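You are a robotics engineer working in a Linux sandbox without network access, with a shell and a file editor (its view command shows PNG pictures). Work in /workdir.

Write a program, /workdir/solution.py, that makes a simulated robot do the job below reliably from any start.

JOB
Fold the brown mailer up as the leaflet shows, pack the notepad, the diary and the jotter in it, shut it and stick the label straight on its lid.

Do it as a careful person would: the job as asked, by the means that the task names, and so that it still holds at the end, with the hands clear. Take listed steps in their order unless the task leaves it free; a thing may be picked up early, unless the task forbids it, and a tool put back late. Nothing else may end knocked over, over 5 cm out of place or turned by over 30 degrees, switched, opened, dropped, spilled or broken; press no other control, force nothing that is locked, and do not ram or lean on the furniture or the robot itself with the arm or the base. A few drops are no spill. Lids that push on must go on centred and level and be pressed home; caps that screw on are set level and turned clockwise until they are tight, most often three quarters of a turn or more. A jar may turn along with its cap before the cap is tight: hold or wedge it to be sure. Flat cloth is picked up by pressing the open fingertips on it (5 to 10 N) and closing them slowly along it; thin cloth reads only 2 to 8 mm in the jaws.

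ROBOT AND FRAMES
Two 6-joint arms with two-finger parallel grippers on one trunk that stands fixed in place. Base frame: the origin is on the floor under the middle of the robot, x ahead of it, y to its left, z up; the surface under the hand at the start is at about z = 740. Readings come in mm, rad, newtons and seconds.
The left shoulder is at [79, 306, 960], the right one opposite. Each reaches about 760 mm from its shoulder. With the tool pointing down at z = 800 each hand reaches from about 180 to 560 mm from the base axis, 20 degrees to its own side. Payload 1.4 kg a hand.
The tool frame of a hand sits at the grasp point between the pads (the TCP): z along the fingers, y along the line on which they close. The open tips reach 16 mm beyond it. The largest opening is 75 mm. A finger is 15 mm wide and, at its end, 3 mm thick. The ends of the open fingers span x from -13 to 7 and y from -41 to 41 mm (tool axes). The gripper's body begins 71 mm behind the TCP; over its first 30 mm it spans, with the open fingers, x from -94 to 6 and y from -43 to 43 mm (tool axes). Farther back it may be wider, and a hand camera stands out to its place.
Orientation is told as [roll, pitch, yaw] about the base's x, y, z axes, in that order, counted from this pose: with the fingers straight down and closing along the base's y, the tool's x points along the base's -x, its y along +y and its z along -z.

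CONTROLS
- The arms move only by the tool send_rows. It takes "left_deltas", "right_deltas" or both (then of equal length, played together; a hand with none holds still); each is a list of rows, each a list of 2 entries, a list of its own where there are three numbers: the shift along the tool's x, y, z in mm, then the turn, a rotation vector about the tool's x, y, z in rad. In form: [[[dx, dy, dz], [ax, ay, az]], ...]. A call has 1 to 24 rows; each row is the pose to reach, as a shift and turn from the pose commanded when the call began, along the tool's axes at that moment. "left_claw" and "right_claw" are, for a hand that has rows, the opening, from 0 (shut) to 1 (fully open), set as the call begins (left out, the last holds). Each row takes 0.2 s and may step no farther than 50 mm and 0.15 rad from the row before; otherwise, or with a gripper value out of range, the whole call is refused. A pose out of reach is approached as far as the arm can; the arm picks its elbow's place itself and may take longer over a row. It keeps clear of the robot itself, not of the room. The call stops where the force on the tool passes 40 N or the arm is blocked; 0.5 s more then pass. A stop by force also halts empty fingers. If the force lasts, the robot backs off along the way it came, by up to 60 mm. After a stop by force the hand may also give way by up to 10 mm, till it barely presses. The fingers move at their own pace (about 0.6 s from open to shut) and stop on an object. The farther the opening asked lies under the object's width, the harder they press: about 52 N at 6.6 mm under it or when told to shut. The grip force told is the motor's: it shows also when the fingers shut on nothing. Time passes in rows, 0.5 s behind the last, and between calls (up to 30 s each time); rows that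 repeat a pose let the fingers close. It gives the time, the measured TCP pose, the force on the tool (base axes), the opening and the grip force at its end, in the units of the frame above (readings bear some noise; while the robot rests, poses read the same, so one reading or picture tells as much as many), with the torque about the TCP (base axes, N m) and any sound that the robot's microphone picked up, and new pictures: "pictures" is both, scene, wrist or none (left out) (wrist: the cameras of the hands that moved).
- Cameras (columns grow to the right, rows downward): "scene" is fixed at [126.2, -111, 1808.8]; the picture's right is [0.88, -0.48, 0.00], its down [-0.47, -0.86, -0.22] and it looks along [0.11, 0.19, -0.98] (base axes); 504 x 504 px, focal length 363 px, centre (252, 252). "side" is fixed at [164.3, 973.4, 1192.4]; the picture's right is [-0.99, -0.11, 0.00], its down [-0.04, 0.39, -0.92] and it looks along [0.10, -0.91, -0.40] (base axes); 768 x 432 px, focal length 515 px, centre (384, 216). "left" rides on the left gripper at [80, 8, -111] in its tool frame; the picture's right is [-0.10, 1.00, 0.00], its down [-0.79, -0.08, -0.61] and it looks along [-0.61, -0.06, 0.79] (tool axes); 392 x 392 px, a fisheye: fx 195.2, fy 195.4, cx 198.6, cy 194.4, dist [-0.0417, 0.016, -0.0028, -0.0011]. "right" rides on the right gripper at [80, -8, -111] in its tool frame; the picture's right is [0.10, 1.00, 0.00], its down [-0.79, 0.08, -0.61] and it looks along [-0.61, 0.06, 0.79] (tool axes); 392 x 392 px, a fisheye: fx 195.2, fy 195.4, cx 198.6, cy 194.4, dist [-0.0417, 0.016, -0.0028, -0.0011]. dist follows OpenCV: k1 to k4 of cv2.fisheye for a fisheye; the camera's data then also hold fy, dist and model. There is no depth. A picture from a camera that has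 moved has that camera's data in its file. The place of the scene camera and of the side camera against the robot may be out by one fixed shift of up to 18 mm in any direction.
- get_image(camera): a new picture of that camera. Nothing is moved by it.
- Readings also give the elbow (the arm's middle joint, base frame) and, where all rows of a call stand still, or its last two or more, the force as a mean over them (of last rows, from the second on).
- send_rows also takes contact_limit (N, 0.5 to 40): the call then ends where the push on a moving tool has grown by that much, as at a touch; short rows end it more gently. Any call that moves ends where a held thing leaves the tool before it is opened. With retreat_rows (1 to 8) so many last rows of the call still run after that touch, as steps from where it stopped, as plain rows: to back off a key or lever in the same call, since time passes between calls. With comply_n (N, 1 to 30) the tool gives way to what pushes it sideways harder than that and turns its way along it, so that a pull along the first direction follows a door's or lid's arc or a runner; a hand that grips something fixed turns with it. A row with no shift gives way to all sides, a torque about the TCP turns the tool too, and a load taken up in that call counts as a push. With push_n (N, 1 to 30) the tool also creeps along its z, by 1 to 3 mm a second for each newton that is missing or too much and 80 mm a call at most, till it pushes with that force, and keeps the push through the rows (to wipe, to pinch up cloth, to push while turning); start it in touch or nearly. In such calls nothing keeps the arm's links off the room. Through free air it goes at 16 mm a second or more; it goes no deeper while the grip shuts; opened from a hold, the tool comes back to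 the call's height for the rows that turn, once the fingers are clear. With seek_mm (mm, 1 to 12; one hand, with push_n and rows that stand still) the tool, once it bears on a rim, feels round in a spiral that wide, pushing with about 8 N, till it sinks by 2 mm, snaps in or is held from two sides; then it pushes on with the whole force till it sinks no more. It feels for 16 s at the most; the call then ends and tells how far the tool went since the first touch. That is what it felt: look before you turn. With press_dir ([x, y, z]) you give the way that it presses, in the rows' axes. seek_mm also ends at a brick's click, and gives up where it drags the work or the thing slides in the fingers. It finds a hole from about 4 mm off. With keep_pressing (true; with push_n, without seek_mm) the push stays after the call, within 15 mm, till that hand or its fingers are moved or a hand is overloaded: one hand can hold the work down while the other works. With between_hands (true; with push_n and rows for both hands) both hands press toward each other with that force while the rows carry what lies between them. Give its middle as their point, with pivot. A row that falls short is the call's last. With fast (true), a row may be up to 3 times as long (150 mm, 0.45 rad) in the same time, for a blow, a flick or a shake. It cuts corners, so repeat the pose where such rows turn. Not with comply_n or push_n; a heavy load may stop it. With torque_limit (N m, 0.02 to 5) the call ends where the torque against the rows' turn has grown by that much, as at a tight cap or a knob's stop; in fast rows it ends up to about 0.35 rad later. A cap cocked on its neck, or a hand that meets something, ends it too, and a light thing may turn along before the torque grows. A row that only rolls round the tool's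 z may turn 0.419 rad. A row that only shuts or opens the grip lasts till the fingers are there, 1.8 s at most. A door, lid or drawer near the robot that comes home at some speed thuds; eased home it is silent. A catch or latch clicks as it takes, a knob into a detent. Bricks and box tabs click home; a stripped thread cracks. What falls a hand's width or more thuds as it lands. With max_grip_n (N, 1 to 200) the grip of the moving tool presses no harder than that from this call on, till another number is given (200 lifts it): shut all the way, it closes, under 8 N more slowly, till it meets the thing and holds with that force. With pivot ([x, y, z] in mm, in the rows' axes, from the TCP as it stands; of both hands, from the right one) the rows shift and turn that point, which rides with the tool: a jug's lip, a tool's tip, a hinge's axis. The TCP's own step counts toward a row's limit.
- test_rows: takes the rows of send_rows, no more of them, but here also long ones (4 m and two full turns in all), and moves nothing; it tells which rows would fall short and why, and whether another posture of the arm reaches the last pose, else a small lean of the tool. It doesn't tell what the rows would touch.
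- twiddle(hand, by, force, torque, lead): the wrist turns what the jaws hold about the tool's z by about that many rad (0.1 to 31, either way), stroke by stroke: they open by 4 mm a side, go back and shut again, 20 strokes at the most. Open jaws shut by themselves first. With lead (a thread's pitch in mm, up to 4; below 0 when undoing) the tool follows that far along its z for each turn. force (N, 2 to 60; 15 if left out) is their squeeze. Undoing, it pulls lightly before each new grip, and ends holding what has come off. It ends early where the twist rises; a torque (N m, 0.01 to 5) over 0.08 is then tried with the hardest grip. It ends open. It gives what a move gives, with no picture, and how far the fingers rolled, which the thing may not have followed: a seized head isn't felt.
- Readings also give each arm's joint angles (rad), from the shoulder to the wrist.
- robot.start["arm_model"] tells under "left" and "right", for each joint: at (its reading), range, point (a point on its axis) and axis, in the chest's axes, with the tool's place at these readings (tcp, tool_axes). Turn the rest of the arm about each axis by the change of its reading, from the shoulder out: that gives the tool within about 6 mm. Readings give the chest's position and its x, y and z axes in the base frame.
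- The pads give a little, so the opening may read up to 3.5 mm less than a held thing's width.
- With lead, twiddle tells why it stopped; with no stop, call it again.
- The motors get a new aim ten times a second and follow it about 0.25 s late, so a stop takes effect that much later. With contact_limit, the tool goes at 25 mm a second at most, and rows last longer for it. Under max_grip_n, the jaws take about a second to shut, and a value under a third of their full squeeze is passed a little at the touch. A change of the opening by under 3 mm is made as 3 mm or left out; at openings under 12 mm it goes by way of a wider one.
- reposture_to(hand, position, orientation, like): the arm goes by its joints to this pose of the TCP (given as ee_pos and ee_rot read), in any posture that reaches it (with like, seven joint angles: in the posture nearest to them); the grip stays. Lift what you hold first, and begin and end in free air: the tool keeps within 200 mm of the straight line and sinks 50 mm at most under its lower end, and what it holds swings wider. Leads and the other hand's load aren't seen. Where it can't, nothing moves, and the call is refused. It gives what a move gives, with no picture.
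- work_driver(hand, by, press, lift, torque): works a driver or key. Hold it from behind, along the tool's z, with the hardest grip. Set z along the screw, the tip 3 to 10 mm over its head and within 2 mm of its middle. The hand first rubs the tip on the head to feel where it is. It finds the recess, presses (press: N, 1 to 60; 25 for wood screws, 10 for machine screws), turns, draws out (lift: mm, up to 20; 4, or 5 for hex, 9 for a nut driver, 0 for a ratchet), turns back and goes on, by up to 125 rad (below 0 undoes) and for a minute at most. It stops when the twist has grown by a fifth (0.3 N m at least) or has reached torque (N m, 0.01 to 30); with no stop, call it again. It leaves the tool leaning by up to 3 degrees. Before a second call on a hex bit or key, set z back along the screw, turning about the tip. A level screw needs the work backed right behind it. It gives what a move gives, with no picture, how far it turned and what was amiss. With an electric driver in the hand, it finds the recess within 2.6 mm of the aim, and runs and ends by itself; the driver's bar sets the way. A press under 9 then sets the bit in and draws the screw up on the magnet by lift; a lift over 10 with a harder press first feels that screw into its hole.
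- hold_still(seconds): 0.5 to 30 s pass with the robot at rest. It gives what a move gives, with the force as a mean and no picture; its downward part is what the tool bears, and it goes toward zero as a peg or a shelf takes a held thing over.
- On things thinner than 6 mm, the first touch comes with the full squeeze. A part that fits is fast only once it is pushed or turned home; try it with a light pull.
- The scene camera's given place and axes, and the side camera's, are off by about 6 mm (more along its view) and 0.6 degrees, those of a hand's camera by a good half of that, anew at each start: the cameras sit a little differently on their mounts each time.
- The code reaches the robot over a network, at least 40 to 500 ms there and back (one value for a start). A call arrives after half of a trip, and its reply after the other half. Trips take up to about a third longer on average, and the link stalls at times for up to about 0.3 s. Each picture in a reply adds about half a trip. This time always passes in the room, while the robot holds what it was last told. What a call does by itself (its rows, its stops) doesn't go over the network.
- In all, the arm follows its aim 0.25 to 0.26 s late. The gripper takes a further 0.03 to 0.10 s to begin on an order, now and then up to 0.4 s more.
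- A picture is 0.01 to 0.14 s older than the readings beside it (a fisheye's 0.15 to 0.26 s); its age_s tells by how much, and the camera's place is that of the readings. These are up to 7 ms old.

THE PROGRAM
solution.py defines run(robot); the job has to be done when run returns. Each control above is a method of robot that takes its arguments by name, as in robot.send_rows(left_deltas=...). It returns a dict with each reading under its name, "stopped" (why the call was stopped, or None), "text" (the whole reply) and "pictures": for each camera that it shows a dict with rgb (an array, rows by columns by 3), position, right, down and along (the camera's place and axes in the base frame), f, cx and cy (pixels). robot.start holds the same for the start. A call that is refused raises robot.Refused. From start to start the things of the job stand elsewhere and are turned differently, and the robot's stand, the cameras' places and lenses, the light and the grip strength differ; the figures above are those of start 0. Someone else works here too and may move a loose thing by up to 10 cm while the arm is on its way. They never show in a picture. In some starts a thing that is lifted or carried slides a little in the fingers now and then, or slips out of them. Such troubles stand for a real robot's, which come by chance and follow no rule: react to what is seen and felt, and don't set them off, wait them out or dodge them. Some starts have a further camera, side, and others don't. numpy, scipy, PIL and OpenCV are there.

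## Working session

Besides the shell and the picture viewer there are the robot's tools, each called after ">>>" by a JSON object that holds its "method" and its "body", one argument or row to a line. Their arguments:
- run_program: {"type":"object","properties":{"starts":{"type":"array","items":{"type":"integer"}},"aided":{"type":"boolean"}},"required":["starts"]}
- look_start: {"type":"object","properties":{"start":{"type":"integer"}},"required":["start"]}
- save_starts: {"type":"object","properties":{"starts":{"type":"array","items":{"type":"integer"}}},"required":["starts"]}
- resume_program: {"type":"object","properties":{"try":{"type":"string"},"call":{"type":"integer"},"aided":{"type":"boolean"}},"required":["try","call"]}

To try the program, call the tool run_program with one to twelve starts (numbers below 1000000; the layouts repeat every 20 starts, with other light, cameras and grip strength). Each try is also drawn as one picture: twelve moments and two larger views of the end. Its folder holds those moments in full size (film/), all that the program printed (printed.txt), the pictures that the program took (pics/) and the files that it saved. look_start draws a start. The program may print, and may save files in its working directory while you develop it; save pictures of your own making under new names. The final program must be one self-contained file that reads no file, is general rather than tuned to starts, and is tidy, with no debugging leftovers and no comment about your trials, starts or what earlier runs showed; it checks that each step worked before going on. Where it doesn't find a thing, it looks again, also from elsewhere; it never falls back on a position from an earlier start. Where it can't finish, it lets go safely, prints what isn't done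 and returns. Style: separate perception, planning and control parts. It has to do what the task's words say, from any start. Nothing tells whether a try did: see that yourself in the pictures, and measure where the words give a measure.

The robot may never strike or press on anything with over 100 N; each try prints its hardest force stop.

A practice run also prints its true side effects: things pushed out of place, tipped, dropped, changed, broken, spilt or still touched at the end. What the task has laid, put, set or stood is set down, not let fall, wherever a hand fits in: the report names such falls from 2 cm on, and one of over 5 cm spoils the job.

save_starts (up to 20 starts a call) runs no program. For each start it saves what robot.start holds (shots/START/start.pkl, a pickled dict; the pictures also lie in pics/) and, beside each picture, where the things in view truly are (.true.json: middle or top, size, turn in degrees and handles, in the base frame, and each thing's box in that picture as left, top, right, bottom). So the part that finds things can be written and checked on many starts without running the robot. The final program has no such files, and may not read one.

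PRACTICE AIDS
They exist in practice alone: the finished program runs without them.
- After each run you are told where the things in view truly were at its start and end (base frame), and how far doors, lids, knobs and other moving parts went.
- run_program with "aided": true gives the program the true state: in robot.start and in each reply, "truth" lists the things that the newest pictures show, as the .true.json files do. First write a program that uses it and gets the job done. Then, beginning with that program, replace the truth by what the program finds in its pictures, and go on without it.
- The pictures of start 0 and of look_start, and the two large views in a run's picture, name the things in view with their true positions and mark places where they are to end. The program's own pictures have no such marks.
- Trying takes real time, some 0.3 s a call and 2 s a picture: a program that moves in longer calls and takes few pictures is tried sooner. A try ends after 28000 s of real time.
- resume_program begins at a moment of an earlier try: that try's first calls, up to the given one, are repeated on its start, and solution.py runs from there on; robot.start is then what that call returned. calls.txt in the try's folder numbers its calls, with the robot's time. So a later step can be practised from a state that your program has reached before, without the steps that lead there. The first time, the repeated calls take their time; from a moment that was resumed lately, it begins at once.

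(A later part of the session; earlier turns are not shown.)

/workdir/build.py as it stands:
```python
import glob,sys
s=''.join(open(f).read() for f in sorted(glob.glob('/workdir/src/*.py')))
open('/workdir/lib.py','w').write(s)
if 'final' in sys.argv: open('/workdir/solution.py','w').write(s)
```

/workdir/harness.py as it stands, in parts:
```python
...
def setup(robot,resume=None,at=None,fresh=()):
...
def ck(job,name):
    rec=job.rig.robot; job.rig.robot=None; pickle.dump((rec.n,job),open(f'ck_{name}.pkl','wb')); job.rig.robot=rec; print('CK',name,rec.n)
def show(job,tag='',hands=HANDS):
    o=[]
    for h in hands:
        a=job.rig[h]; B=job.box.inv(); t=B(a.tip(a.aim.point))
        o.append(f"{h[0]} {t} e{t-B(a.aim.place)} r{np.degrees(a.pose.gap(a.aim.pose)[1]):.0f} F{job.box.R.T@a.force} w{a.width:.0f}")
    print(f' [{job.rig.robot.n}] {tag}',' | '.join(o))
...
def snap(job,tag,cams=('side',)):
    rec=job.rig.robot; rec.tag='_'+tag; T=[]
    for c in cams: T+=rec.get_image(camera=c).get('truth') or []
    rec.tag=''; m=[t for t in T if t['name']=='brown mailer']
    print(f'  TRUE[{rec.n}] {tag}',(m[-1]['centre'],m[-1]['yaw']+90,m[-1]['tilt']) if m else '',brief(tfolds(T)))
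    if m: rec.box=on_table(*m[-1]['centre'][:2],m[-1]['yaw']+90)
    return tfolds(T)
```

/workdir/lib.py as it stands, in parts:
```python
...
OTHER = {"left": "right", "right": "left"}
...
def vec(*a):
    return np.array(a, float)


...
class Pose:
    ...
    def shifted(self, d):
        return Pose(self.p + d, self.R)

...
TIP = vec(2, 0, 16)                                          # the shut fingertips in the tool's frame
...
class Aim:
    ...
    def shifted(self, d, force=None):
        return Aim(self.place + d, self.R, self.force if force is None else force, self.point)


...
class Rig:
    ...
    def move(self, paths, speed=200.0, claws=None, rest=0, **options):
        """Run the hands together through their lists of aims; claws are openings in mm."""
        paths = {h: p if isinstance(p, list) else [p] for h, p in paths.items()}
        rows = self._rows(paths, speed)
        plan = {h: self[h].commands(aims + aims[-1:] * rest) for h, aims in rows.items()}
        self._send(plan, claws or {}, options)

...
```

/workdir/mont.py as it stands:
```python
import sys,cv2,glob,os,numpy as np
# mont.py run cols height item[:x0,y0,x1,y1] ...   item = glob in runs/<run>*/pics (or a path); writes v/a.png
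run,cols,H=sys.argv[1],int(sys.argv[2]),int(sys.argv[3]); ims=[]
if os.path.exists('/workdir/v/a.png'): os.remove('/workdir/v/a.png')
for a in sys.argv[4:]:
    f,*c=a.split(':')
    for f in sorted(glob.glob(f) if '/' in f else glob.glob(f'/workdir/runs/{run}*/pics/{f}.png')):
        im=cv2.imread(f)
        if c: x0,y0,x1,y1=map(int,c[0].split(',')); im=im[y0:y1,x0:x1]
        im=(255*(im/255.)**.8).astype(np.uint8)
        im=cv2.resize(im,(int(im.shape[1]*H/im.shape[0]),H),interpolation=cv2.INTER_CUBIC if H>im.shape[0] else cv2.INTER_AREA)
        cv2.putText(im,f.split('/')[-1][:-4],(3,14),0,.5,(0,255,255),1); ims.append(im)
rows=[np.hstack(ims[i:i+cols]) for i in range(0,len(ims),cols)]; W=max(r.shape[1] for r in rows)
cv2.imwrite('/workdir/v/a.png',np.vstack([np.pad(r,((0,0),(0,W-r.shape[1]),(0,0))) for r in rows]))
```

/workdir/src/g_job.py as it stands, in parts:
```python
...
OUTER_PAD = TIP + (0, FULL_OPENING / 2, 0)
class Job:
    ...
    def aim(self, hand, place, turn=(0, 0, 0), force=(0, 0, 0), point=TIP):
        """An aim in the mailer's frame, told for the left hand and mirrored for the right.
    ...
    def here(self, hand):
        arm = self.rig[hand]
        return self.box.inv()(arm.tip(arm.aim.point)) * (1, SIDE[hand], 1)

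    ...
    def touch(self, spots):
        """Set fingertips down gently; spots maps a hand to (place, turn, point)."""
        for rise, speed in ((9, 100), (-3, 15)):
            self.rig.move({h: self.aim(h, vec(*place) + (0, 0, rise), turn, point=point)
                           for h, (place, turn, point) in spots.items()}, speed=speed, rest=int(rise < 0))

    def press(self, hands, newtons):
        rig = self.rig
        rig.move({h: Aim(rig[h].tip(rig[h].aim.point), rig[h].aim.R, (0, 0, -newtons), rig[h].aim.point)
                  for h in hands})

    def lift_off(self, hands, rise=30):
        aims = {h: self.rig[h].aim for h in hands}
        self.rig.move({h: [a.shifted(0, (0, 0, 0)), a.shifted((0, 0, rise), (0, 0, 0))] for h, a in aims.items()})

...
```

>>> {"method": "resume_program", "body": {
  "try": "runs/017_start15",
  "call": 39,
  "aided": true
}}

```text
start 15: the program ran to its end; ended at 146 s after 65 calls; force stops 0; side effects: order box lid is still touched; picture: runs/020_start15/film.png
truly, at the start (base frame, mm): brown mailer middle [322.0, -11.0, 741.0], turned -82.0 degrees; notepad middle [342.0, 322.0, 748.0], turned -13.0 degrees; brown mailer inside top [326.0, -10.0, 743.0], turned -82.0 degrees; diary middle [472.0, 390.0, 748.0], turned 6.0 degrees; jotter middle [472.0, 270.0, 748.0], turned -127.0 degrees; label middle [506.0, -268.0, 815.0], turned -88.0 degrees; brown mailer front wall middle [235.0, -23.0, 741.0], turned to 0.0 degrees (shut 90.0, open 0.0); brown mailer left inner wall middle [295.0, 189.0, 741.0], turned to 0.0 degrees (shut 90.0, open 0.0); brown mailer right front ear middle [254.0, -153.0, 741.0], turned to -0.0 degrees (shut 90.0, open 0.0); brown mailer right outer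 wall middle [341.0, -147.0, 741.0], turned to 0.0 degrees (shut 90.0, open 0.0); brown mailer left wall top middle [299.0, 157.0, 741.0], turned to 0.0 degrees (shut 90.0, open 0.0); brown mailer left back ear middle [390.0, 131.0, 741.0], turned to 0.0 degrees (shut 90.0, open 0.0); brown mailer left front ear middle [219.0, 107.0, 741.0], turned to -0.0 degrees (shut 90.0, open 0.0); brown mailer back wall middle [410.0, 1.0, 741.0], turned to -0.0 degrees (shut 90.0, open 0.0); brown mailer left outer wall middle [304.0, 125.0, 741.0], turned to 0.0 degrees (shut 90.0, open 0.0); brown mailer right wall top middle [345.0, -179.0, 741.0], turned to 0.0 degrees (shut 90.0, open 0.0)
truly, at the end (base frame, mm): brown mailer middle [344.0, -3.0, 742.0], turned -86.0 degrees; notepad middle [342.0, 322.0, 748.0], turned -13.0 degrees; brown mailer inside top [348.0, -3.0, 743.0], turned -86.0 degrees; diary middle [472.0, 390.0, 748.0], turned 6.0 degrees; jotter middle [472.0, 270.0, 748.0], turned -127.0 degrees; label middle [506.0, -268.0, 815.0], turned -88.0 degrees; brown mailer right lid wing middle [528.0, -109.0, 742.0], turned to 0.5 degrees (shut 90.0, open 0.0); brown mailer left lid wing middle [511.0, 127.0, 741.0], turned to 0.0 degrees (shut 90.0, open 0.0); brown mailer lid middle [518.0, 9.0, 741.0], turned to 0.1 degrees (shut 90.0, open 0.0); brown mailer right back ear middle [440.0, -128.0, 742.0], turned to 0.2 degrees (shut 90.0, open 0.0); brown mailer left back ear middle [421.0, 134.0, 742.0], turned to 0.1 degrees (shut 90.0, open 0.0); brown mailer back wall middle [432.0, 3.0, 741.0], turned to -0.1 degrees (shut 90.0, open 0.0); brown mailer tuck flap middle [601.0, 15.0, 742.0], turned to 0.1 degrees (shut 90.0, open 0.0); brown mailer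 right outer wall middle [354.0, -140.0, 741.0], turned to 0.0 degrees (shut 90.0, open 0.0); brown mailer right wall top middle [356.0, -173.0, 742.0], turned to -0.0 degrees (shut 90.0, open 0.0); brown mailer left wall top middle [332.0, 166.0, 742.0], turned to -0.0 degrees (shut 90.0, open 0.0)
truly, parts that move: brown mailer front wall turns from 90 (shut) to 0 (open) degrees: 0 at the start, 0 to 0 on the way, 0 at the end; brown mailer left inner wall turns from 90 (shut) to 0 (open) degrees: 0 at the start, 0 to 0 on the way, 0 at the end; brown mailer right front ear turns from 90 (shut) to 0 (open) degrees: -0 at the start, -0 to -0 on the way, 0 at the end; brown mailer right outer wall turns from 90 (shut) to 0 (open) degrees: 0 at the start, 0 to 0 on the way, 0 at the end; brown mailer left wall top turns from 90 (shut) to 0 (open) degrees: 0 at the start, 0 to 0 on the way, -0 at the end; brown mailer left back ear turns from 90 (shut) to 0 (open) degrees: 0 at the start, 0 to 0.1 on the way, 0.1 at the end; brown mailer left front ear turns from 90 (shut) to 0 (open) degrees: -0 at the start, -0 to -0 on the way, 0 at the end; brown mailer back wall turns from 90 (shut) to 0 (open) degrees: -0 at the start, -0.1 to -0 on the way, -0.1 at the end
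```

```bash
cd /workdir && cat runs/020*/log.txt
```

```text
resumed at 39 off 0.9
 [44] f0 l [159.4  72.2   4.1] e[-0.   1.6 -1.2] r0 F[ 3.8 -2.1  7.4] w0
 [45] f2 l [159.7  72.8   3.9] e[ 0.3  2.2 -1.3] r0 F[ 1.8 -4.1  5.8] w0
 [46] f4 l [159.2  74.    3.6] e[-0.2  3.4 -1.7] r0 F[ 1.6 -4.1  7.1] w0
 [47] f6 l [158.9  75.1   3.6] e[-0.4  4.5 -1.7] r0 F[ 2.4 -6.7  6.9] w0
 [48] f8 l [158.9  82.2   3.5] e[-0.5 11.6 -1.8] r1 F[ 1.7 -5.2  7.4] w0
 [49] f10 l [158.3  85.    3. ] e[-1.  14.4 -2.3] r2 F[ 1.3 -6.9  9.1] w0
(0, 0, 20) 2.5 1 75
[179.8 154.6   2. ]
 [54] slid l [179.1 142.3   2.5] e[-0.7 -2.2  0.5] r1 F[-3.8  6.5  3.1] w75
 [55] up l [176.7 130.2  12.2] e[ -2.4 -10.4  -2.9] r1 F[ 1.6  0.1 -1.8] w75
  TRUE[56] up ([344.0, -3.0, 742.0], 4.0, 0) Lw=1
(0, 0, 20) 5 1 75
[179.6 151.    2. ]
 [61] slid l [178.8 142.    2.4] e[-0.8 -2.5  0.4] r1 F[-6.2  7.4  3. ] w75
 [62] up l [179.  141.8   6.6] e[ 0.2  1.4 -8.3] r0 F[ 4.4  3.9 -2.6] w75
  TRUE[63] up ([344.0, -3.0, 742.0], 4.0, 0) Lw=4
  TRUE[68] flat ([344.0, -3.0, 742.0], 4.0, 0) 
(0, 0, 20) 9 1 75
[179.3 153.5   2. ]
 [72] slid l [177.9 140.6   2.7] e[-1.5 -3.9  0.7] r2 F[-0.5  9.6  4.5] w75
 [73] up l [178.2 140.2   8.7] e[ 0.3  1.2 -6.5] r0 F[ 6.9  6.7 -1.2] w75
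  TRUE[74] up ([344.0, -3.0, 742.0], 4.0, 0) Lw=6
  TRUE[79] flat ([344.0, -3.0, 742.0], 4.0, 0) 
(0, 5, 10) 6 1 75
[179.  153.3   1.9]
 [83] slid l [177.4 141.6   2.1] e[-1.6 -2.9  0.2] r1 F[-2.   7.8  3.4] w75
 [84] up l [177.8 141.1   6.8] e[ 0.4  1.1 -7.9] r0 F[ 2.8  5.9 -1.6] w75
  TRUE[85] up ([344.0, -3.0, 742.0], 4.0, 0) Lw=4
  TRUE[90] flat ([344.0, -3.0, 742.0], 4.0, 0) 
(0, 0, 35) 6 1 75
[178.8 154.2   2.6]
 [94] slid l [177.  142.    3.6] e[-1.8 -2.5  1. ] r1 F[-0.2  6.   2.5] w75
 [95] up l [170.3 115.1  16.1] e[ -6.7 -25.3  -0.1] r4 F[-1.4 -0.5 -1.2] w75
  TRUE[96] up ([344.0, -3.0, 742.0], 4.0, 0) 
(0, 0, 25) 6 1 0
[178.5 152.9   2.9]
 [101] slid l [176.  141.    4.1] e[-2.5 -3.5  1.2] r1 F[4.5 5.4 2.2] w0
 [102] up l [168.9 116.6  15.5] e[ -7.1 -22.8  -1.1] r3 F[ 0.3 -0.5 -2.8] w0
  TRUE[103] up ([344.0, -3.0, 742.0], 4.0, 0) 
```

```bash
cd /workdir
cat >> src/g_job.py <<'EOF'

    def hold(self, hand, place, turn, newtons=24):
        self.touch({hand: (place, turn, TIP)})
        self.press([hand], newtons)

    def braced(self, hand, aims, share=0.8):
        """The working hand's aims, and the other hand's, which holds the blank against them."""
        holder = self.rig[OTHER[hand]].aim
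        return {hand: aims,
                OTHER[hand]: [holder.shifted(0, (*(-share * a.force[:2]), holder.force[2])) for a in aims]}

    def pry(self, hand, edge, out, radius, turn, point, preload, resist, angle):
        """Lift a flap off the table by the friction of one fingertip pushed against its edge."""
        rig, edge, out, up = self.rig, vec(*edge), vec(*out), vec(0, 0, 1)
        self.touch({hand: (edge + 6 * out, turn, point)})
        start = self.here(hand)
        start += out * ((edge - start) @ out - 2)
        rig.move(self.braced(hand, [self.aim(hand, start, turn, -f * out - 3.5 * up, point) for f in (5, 5, preload)]),
                 speed=10, rest=1)
        crease = self.here(hand) - radius * out
        aims = []
        for rise in np.r_[0, 0, np.cumsum(np.minimum(np.linspace(0.8, 5, 40), 3.0))]:
            a = min(rise / radius, np.radians(angle))
            radial, tangent = np.cos(a) * out + np.sin(a) * up, np.cos(a) * up - np.sin(a) * out
            aims.append(self.aim(hand, crease + radius * radial, turn,
                                 -preload * radial + resist * min(rise / 6, 1) * tangent, point))
            if a >= np.radians(angle):
                break
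        rig.move(self.braced(hand, aims))
        slipped = (self.here(hand) - crease) @ radial < radius - 8
        rig.move(self.braced(hand, [aims[-1].shifted(0, (0, 0, 0)),
                                    self.aim(hand, crease + (radius + 18) * radial, turn, point=point)]), speed=100)
        return not slipped
EOF
python3 build.py
cat > solution.py <<'EOF'
import sys
sys.path.insert(0,'/workdir')
from harness import *
def run(robot):
    job,rec=setup(robot,('017','drag')); rig=job.rig
    A=job.aim; here=job.here; L,R='left','right'; Z=vec(0,0,1)
    rig.move({L:A(L,(180,152,40),(0,5,15),point=OUTER_PAD),R:A(R,(165,50,40),(0,10,20))},claws={L:75})
    job.hold(R,(165,50,3),(0,10,20))
    print(job.pry(L,(180,146,0),(0,1,0),48.5,(0,5,15),OUTER_PAD,9,2,55)); f=snap(job,'wing',(L,'side'))
    job.lift_off([R],50); ck(job,'wing')
    if f['left wing']<12: return
    T=(0,0,50)
    rig.move({L:A(L,(175,175,40),T),R:A(R,(-35,-30,50),(80,35,10))},claws={L:0})
    job.hold(R,(-35,-30,3),(80,35,10)); show(job,'held')
    rig.move({L:[A(L,(175,165,9),T),A(L,(175,135,7),T),A(L,(175,112,6),T)]},speed=50,rest=1); show(job,'under',[L]); snap(job,'under',(L,'side'))
    ck(job,'under')
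    def at(b,r,v,back=0):
        t=np.radians(b); rad=vec(np.cos(t),0,np.sin(t)); tg=vec(-np.sin(t),0,np.cos(t))
        return A(L,vec(59,v,1.5)+r*rad-4*tg,(0,-back,50),300/r*tg)
    for leg in ([(8,116,106),(14,116,97),(22,116,88),(30,116,85)],[(45,116,85),(60,116,85)],[(75,110,85),(90,100,85,5)],[(100,75,85,10),(110,50,85,10)],[(122,48,85,10),(135,48,85,10)]):
        rig.move(job.braced(L,[at(*a) for a in leg]),speed=50,rest=1); show(job,str(leg[-1])); snap(job,'b',(L,'side'))
    rig.move(job.braced(L,[at(110,48,85,10),at(85,50,90,10).shifted(0,(0,0,0)),A(L,(75,190,90),T)]),speed=80); snap(job,'off',(L,'side'))
    ck(job,'back')
EOF
```

```text
(no output)
```

>>> {"method": "resume_program", "body": {
  "try": "runs/017_start15",
  "call": 39,
  "aided": true
}}

```text
start 15: the program crashed; ended at 72 s after 13 calls; force stops 0; side effects: none; picture: runs/021_start15/film.png
truly, at the start (base frame, mm): brown mailer middle [322.0, -11.0, 741.0], turned -82.0 degrees; notepad middle [342.0, 322.0, 748.0], turned -13.0 degrees; brown mailer inside top [326.0, -10.0, 743.0], turned -82.0 degrees; diary middle [472.0, 390.0, 748.0], turned 6.0 degrees; jotter middle [472.0, 270.0, 748.0], turned -127.0 degrees; label middle [506.0, -268.0, 815.0], turned -88.0 degrees; brown mailer front wall middle [235.0, -23.0, 741.0], turned to 0.0 degrees (shut 90.0, open 0.0); brown mailer left inner wall middle [295.0, 189.0, 741.0], turned to 0.0 degrees (shut 90.0, open 0.0); brown mailer right front ear middle [254.0, -153.0, 741.0], turned to -0.0 degrees (shut 90.0, open 0.0); brown mailer right outer wall middle [341.0, -147.0, 741.0], turned to 0.0 degrees (shut 90.0, open 0.0); brown mailer left wall top middle [299.0, 157.0, 741.0],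 turned to 0.0 degrees (shut 90.0, open 0.0); brown mailer left back ear middle [390.0, 131.0, 741.0], turned to 0.0 degrees (shut 90.0, open 0.0); brown mailer left front ear middle [219.0, 107.0, 741.0], turned to -0.0 degrees (shut 90.0, open 0.0); brown mailer back wall middle [410.0, 1.0, 741.0], turned to -0.0 degrees (shut 90.0, open 0.0); brown mailer left outer wall middle [304.0, 125.0, 741.0], turned to 0.0 degrees (shut 90.0, open 0.0); brown mailer right wall top middle [345.0, -179.0, 741.0], turned to 0.0 degrees (shut 90.0, open 0.0)
truly, at the end (base frame, mm): brown mailer middle [344.0, -3.0, 742.0], turned -86.0 degrees; notepad middle [342.0, 322.0, 748.0], turned -13.0 degrees; brown mailer inside top [348.0, -3.0, 743.0], turned -86.0 degrees; diary middle [472.0, 390.0, 748.0], turned 6.0 degrees; jotter middle [472.0, 270.0, 748.0], turned -127.0 degrees; label middle [506.0, -268.0, 815.0], turned -88.0 degrees; brown mailer left lid wing middle [511.0, 127.0, 747.0], turned to 14.0 degrees (shut 90.0, open 0.0); brown mailer right lid wing middle [528.0, -108.0, 742.0], turned to 0.3 degrees (shut 90.0, open 0.0); brown mailer lid middle [518.0, 10.0, 742.0], turned to 0.0 degrees (shut 90.0, open 0.0); brown mailer back wall middle [432.0, 3.0, 742.0], turned to -0.0 degrees (shut 90.0, open 0.0); brown mailer left back ear middle [421.0, 134.0, 742.0], turned to 0.0 degrees (shut 90.0, open 0.0); brown mailer right back ear middle [440.0, -128.0, 742.0], turned to 0.1 degrees (shut 90.0, open 0.0); brown mailer tuck flap middle [601.0, 16.0, 742.0], turned to 0.1 degrees (shut 90.0, open 0.0); brown mailer right outer wall middle [354.0, -140.0, 742.0], turned to 0.0 degrees (shut 90.0, open 0.0); brown mailer left outer wall middle [334.0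, 134.0, 742.0], turned to 0.0 degrees (shut 90.0, open 0.0); brown mailer left wall top middle [332.0, 166.0, 742.0], turned to 0.0 degrees (shut 90.0, open 0.0)
truly, parts that move: brown mailer front wall turns from 90 (shut) to 0 (open) degrees: 0 at the start, 0 to 0 on the way, 0 at the end; brown mailer left inner wall turns from 90 (shut) to 0 (open) degrees: 0 at the start, 0 to 0 on the way, 0 at the end; brown mailer right front ear turns from 90 (shut) to 0 (open) degrees: -0 at the start, -0 to -0 on the way, 0 at the end; brown mailer right outer wall turns from 90 (shut) to 0 (open) degrees: 0 at the start, 0 to 0 on the way, 0 at the end; brown mailer left wall top turns from 90 (shut) to 0 (open) degrees: 0 at the start, 0 to 0 on the way, 0 at the end; brown mailer left back ear turns from 90 (shut) to 0 (open) degrees: 0 at the start, 0 to 0 on the way, 0 at the end; brown mailer left front ear turns from 90 (shut) to 0 (open) degrees: -0 at the start, -0 to -0 on the way, 0 at the end; brown mailer back wall turns from 90 (shut) to 0 (open) degrees: -0 at the start, -0 to -0 on the way, -0 at the end
Traceback (most recent call last):
  File "solution.py", line 13, in run
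    rig.move({L:A(L,(175,175,40),T),R:A(R,(-35,-30,50),(80,35,10))},claws={L:0})
    ~~~~~~~~^^^^^^^^^^^^^^^^^^^^^^^^^^^^^^^^^^^^^^^^^^^^^^^^^^^^^^^^^^^^^^^^^^^^
  File "/workdir/lib.py", line 644, in move
    plan = {h: self[h].commands(aims + aims[-1:] * rest) for h, aims in rows.items()}
               ~~~~~~~~~~~~~~~~^^^^^^^^^^^^^^^^^^^^^^^^^
  File "/workdir/lib.py", line 615, in commands
    raise Blocked(f"the {self.hand} hand cannot reach {aim.place.round()}")
lib.Blocked: the right hand cannot reach [316.  24. 790.]
```

```bash
cd /workdir && cat runs/021*/log.txt; python3 mont.py 021 4 230 'p*_side:200,60,560,340'
```

```text
resumed at 39 off 0.9
True
  TRUE[51] wing ([344.0, -3.0, 742.0], 4.0, 0) Lw=14
CK wing 52
```

View /workdir/v/a.png

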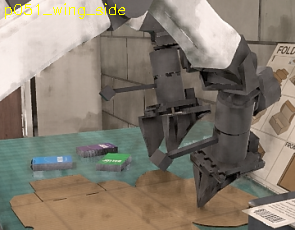

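```bash
cd /workdir; ls; wc -l src/*.py; cat harness.py; cat solution.py
```

```text
__pycache__
build.py
col.py
dev.py
geo0.py
harness.py
lib.py
mont.py
pics
runs
shots
solution.py
src
start0
t1.py
t2.py
t3.py
t4.py
t5.py
t6.py
t7.py
t8.py
t9.py
tl.py
v
  169 src/a_geometry.py
  119 src/b_arm.py
  179 src/c_vision.py
   96 src/d_scene.py
  154 src/e_control.py
  121 src/g_job.py
  838 total
import sys,pickle,glob,cv2,os,time,numpy as np
import lib
from lib import *
class Rec:
    """dev wrapper: counts calls, logs, keeps pictures with truth"""
    def __init__(s,robot,n=0,verbose=True):
        s.rb=robot; s.start=robot.start; s.Refused=robot.Refused; s.n=n; s.T={}; s.job=None; s.verbose=verbose; s.tag=''
    def _do(s,name,kw):
        r=getattr(s.rb,name)(**kw); s.n+=1; s.last=r
        for c,p in (r.get('pictures') or {}).items():
            cv2.imwrite(f'pics/p{s.n:03d}{s.tag}_{c}.png',p['rgb'][...,::-1])
            pickle.dump(dict(pic=p,truth=r.get('truth'),box=getattr(s.job,'box',None),folds=dict(getattr(s.job,'folds',{}))),open(f'pics/p{s.n:03d}_{c}.pkl','wb'))
        if r.get('pictures'):
            for t in r.get('truth') or []: s.T[t['name']]=dict(t,n=s.n)
        if name=='send_rows':
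            ex=[l for l in r['text'].split('\n') if l and not l.startswith(('time_s','left_','right_','chest','stops so far')) and 'allow a turn' not in l]
            if ex: print(f'   [{s.n}]',' | '.join(ex)[:260])
        return r
    def __getattr__(s,name): return lambda **kw:s._do(name,kw)
def setup(robot,resume=None,at=None,fresh=()):
    sys.stdout=open('log.txt','w',buffering=1); np.set_printoptions(precision=1,suppress=True,linewidth=200)
    if resume:
        n,job=pickle.load(open(glob.glob(f'/workdir/runs/{resume[0]}*/ck_{resume[1]}.pkl')[0],'rb')); rec=Rec(robot,at or n); job.rig.robot=rec
        for h in fresh: job.rig[h].read(robot.start); job.rig[h].restart()
        off=np.linalg.norm(np.array(robot.start['left_ee_pos'])-job.rig['left'].reading.p) if 'left_ee_pos' in robot.start else -1
        print('resumed at',n,'off',round(off,1))
    else:
        rec=Rec(robot); job=Job(rec)
    rec.job=job
    return job,rec
def ck(job,name):
    rec=job.rig.robot; job.rig.robot=None; pickle.dump((rec.n,job),open(f'ck_{name}.pkl','wb')); job.rig.robot=rec; print('CK',name,rec.n)
def show(job,tag='',hands=HANDS):
    o=[]
    for h in hands:
        a=job.rig[h]; B=job.box.inv(); t=B(a.tip(a.aim.point))
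        o.append(f"{h[0]} {t} e{t-B(a.aim.place)} r{np.degrees(a.pose.gap(a.aim.pose)[1]):.0f} F{job.box.R.T@a.force} w{a.width:.0f}")
    print(f' [{job.rig.robot.n}] {tag}',' | '.join(o))
SH={'front wall':'front','back wall':'back','lid':'lid'}
for h in HANDS:
    for a,b in (('front ear','front ear'),('back ear','back ear'),('outer wall','outer'),('wall top','top'),('inner wall','inner'),('lid wing','wing')): SH[f'{h} {a}']=f'{h} {b}'
def tfolds(truth): return {SH.get(t['name'][13:],'tuck' if 'now' in t else None):t['now'] for t in truth or [] if 'now' in t}
def brief(f): return ' '.join(f"{n if ' ' not in n else n[0].upper()+''.join(w[0] for w in n.split()[1:])}={a:.0f}" for n,a in sorted(f.items()) if abs(a)>.6)
def snap(job,tag,cams=('side',)):
    rec=job.rig.robot; rec.tag='_'+tag; T=[]
    for c in cams: T+=rec.get_image(camera=c).get('truth') or []
    rec.tag=''; m=[t for t in T if t['name']=='brown mailer']
    print(f'  TRUE[{rec.n}] {tag}',(m[-1]['centre'],m[-1]['yaw']+90,m[-1]['tilt']) if m else '',brief(tfolds(T)))
    if m: rec.box=on_table(*m[-1]['centre'][:2],m[-1]['yaw']+90)
    return tfolds(T)
import sys
sys.path.insert(0,'/workdir')
from harness import *
def run(robot):
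    job,rec=setup(robot,('017','drag')); rig=job.rig
    A=job.aim; here=job.here; L,R='left','right'; Z=vec(0,0,1)
    rig.move({L:A(L,(180,152,40),(0,5,15),point=OUTER_PAD),R:A(R,(165,50,40),(0,10,20))},claws={L:75})
    job.hold(R,(165,50,3),(0,10,20))
    print(job.pry(L,(180,146,0),(0,1,0),48.5,(0,5,15),OUTER_PAD,9,2,55)); f=snap(job,'wing',(L,'side'))
    job.lift_off([R],50); ck(job,'wing')
    if f['left wing']<12: return
    T=(0,0,50)
    rig.move({L:A(L,(175,175,40),T),R:A(R,(-35,-30,50),(80,35,10))},claws={L:0})
    job.hold(R,(-35,-30,3),(80,35,10)); show(job,'held')
    rig.move({L:[A(L,(175,165,9),T),A(L,(175,135,7),T),A(L,(175,112,6),T)]},speed=50,rest=1); show(job,'under',[L]); snap(job,'under',(L,'side'))
    ck(job,'under')
    def at(b,r,v,back=0):
        t=np.radians(b); rad=vec(np.cos(t),0,np.sin(t)); tg=vec(-np.sin(t),0,np.cos(t))
        return A(L,vec(59,v,1.5)+r*rad-4*tg,(0,-back,50),300/r*tg)
    for leg in ([(8,116,106),(14,116,97),(22,116,88),(30,116,85)],[(45,116,85),(60,116,85)],[(75,110,85),(90,100,85,5)],[(100,75,85,10),(110,50,85,10)],[(122,48,85,10),(135,48,85,10)]):
        rig.move(job.braced(L,[at(*a) for a in leg]),speed=50,rest=1); show(job,str(leg[-1])); snap(job,'b',(L,'side'))
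    rig.move(job.braced(L,[at(110,48,85,10),at(85,50,90,10).shifted(0,(0,0,0)),A(L,(75,190,90),T)]),speed=80); snap(job,'off',(L,'side'))
    ck(job,'back')
```

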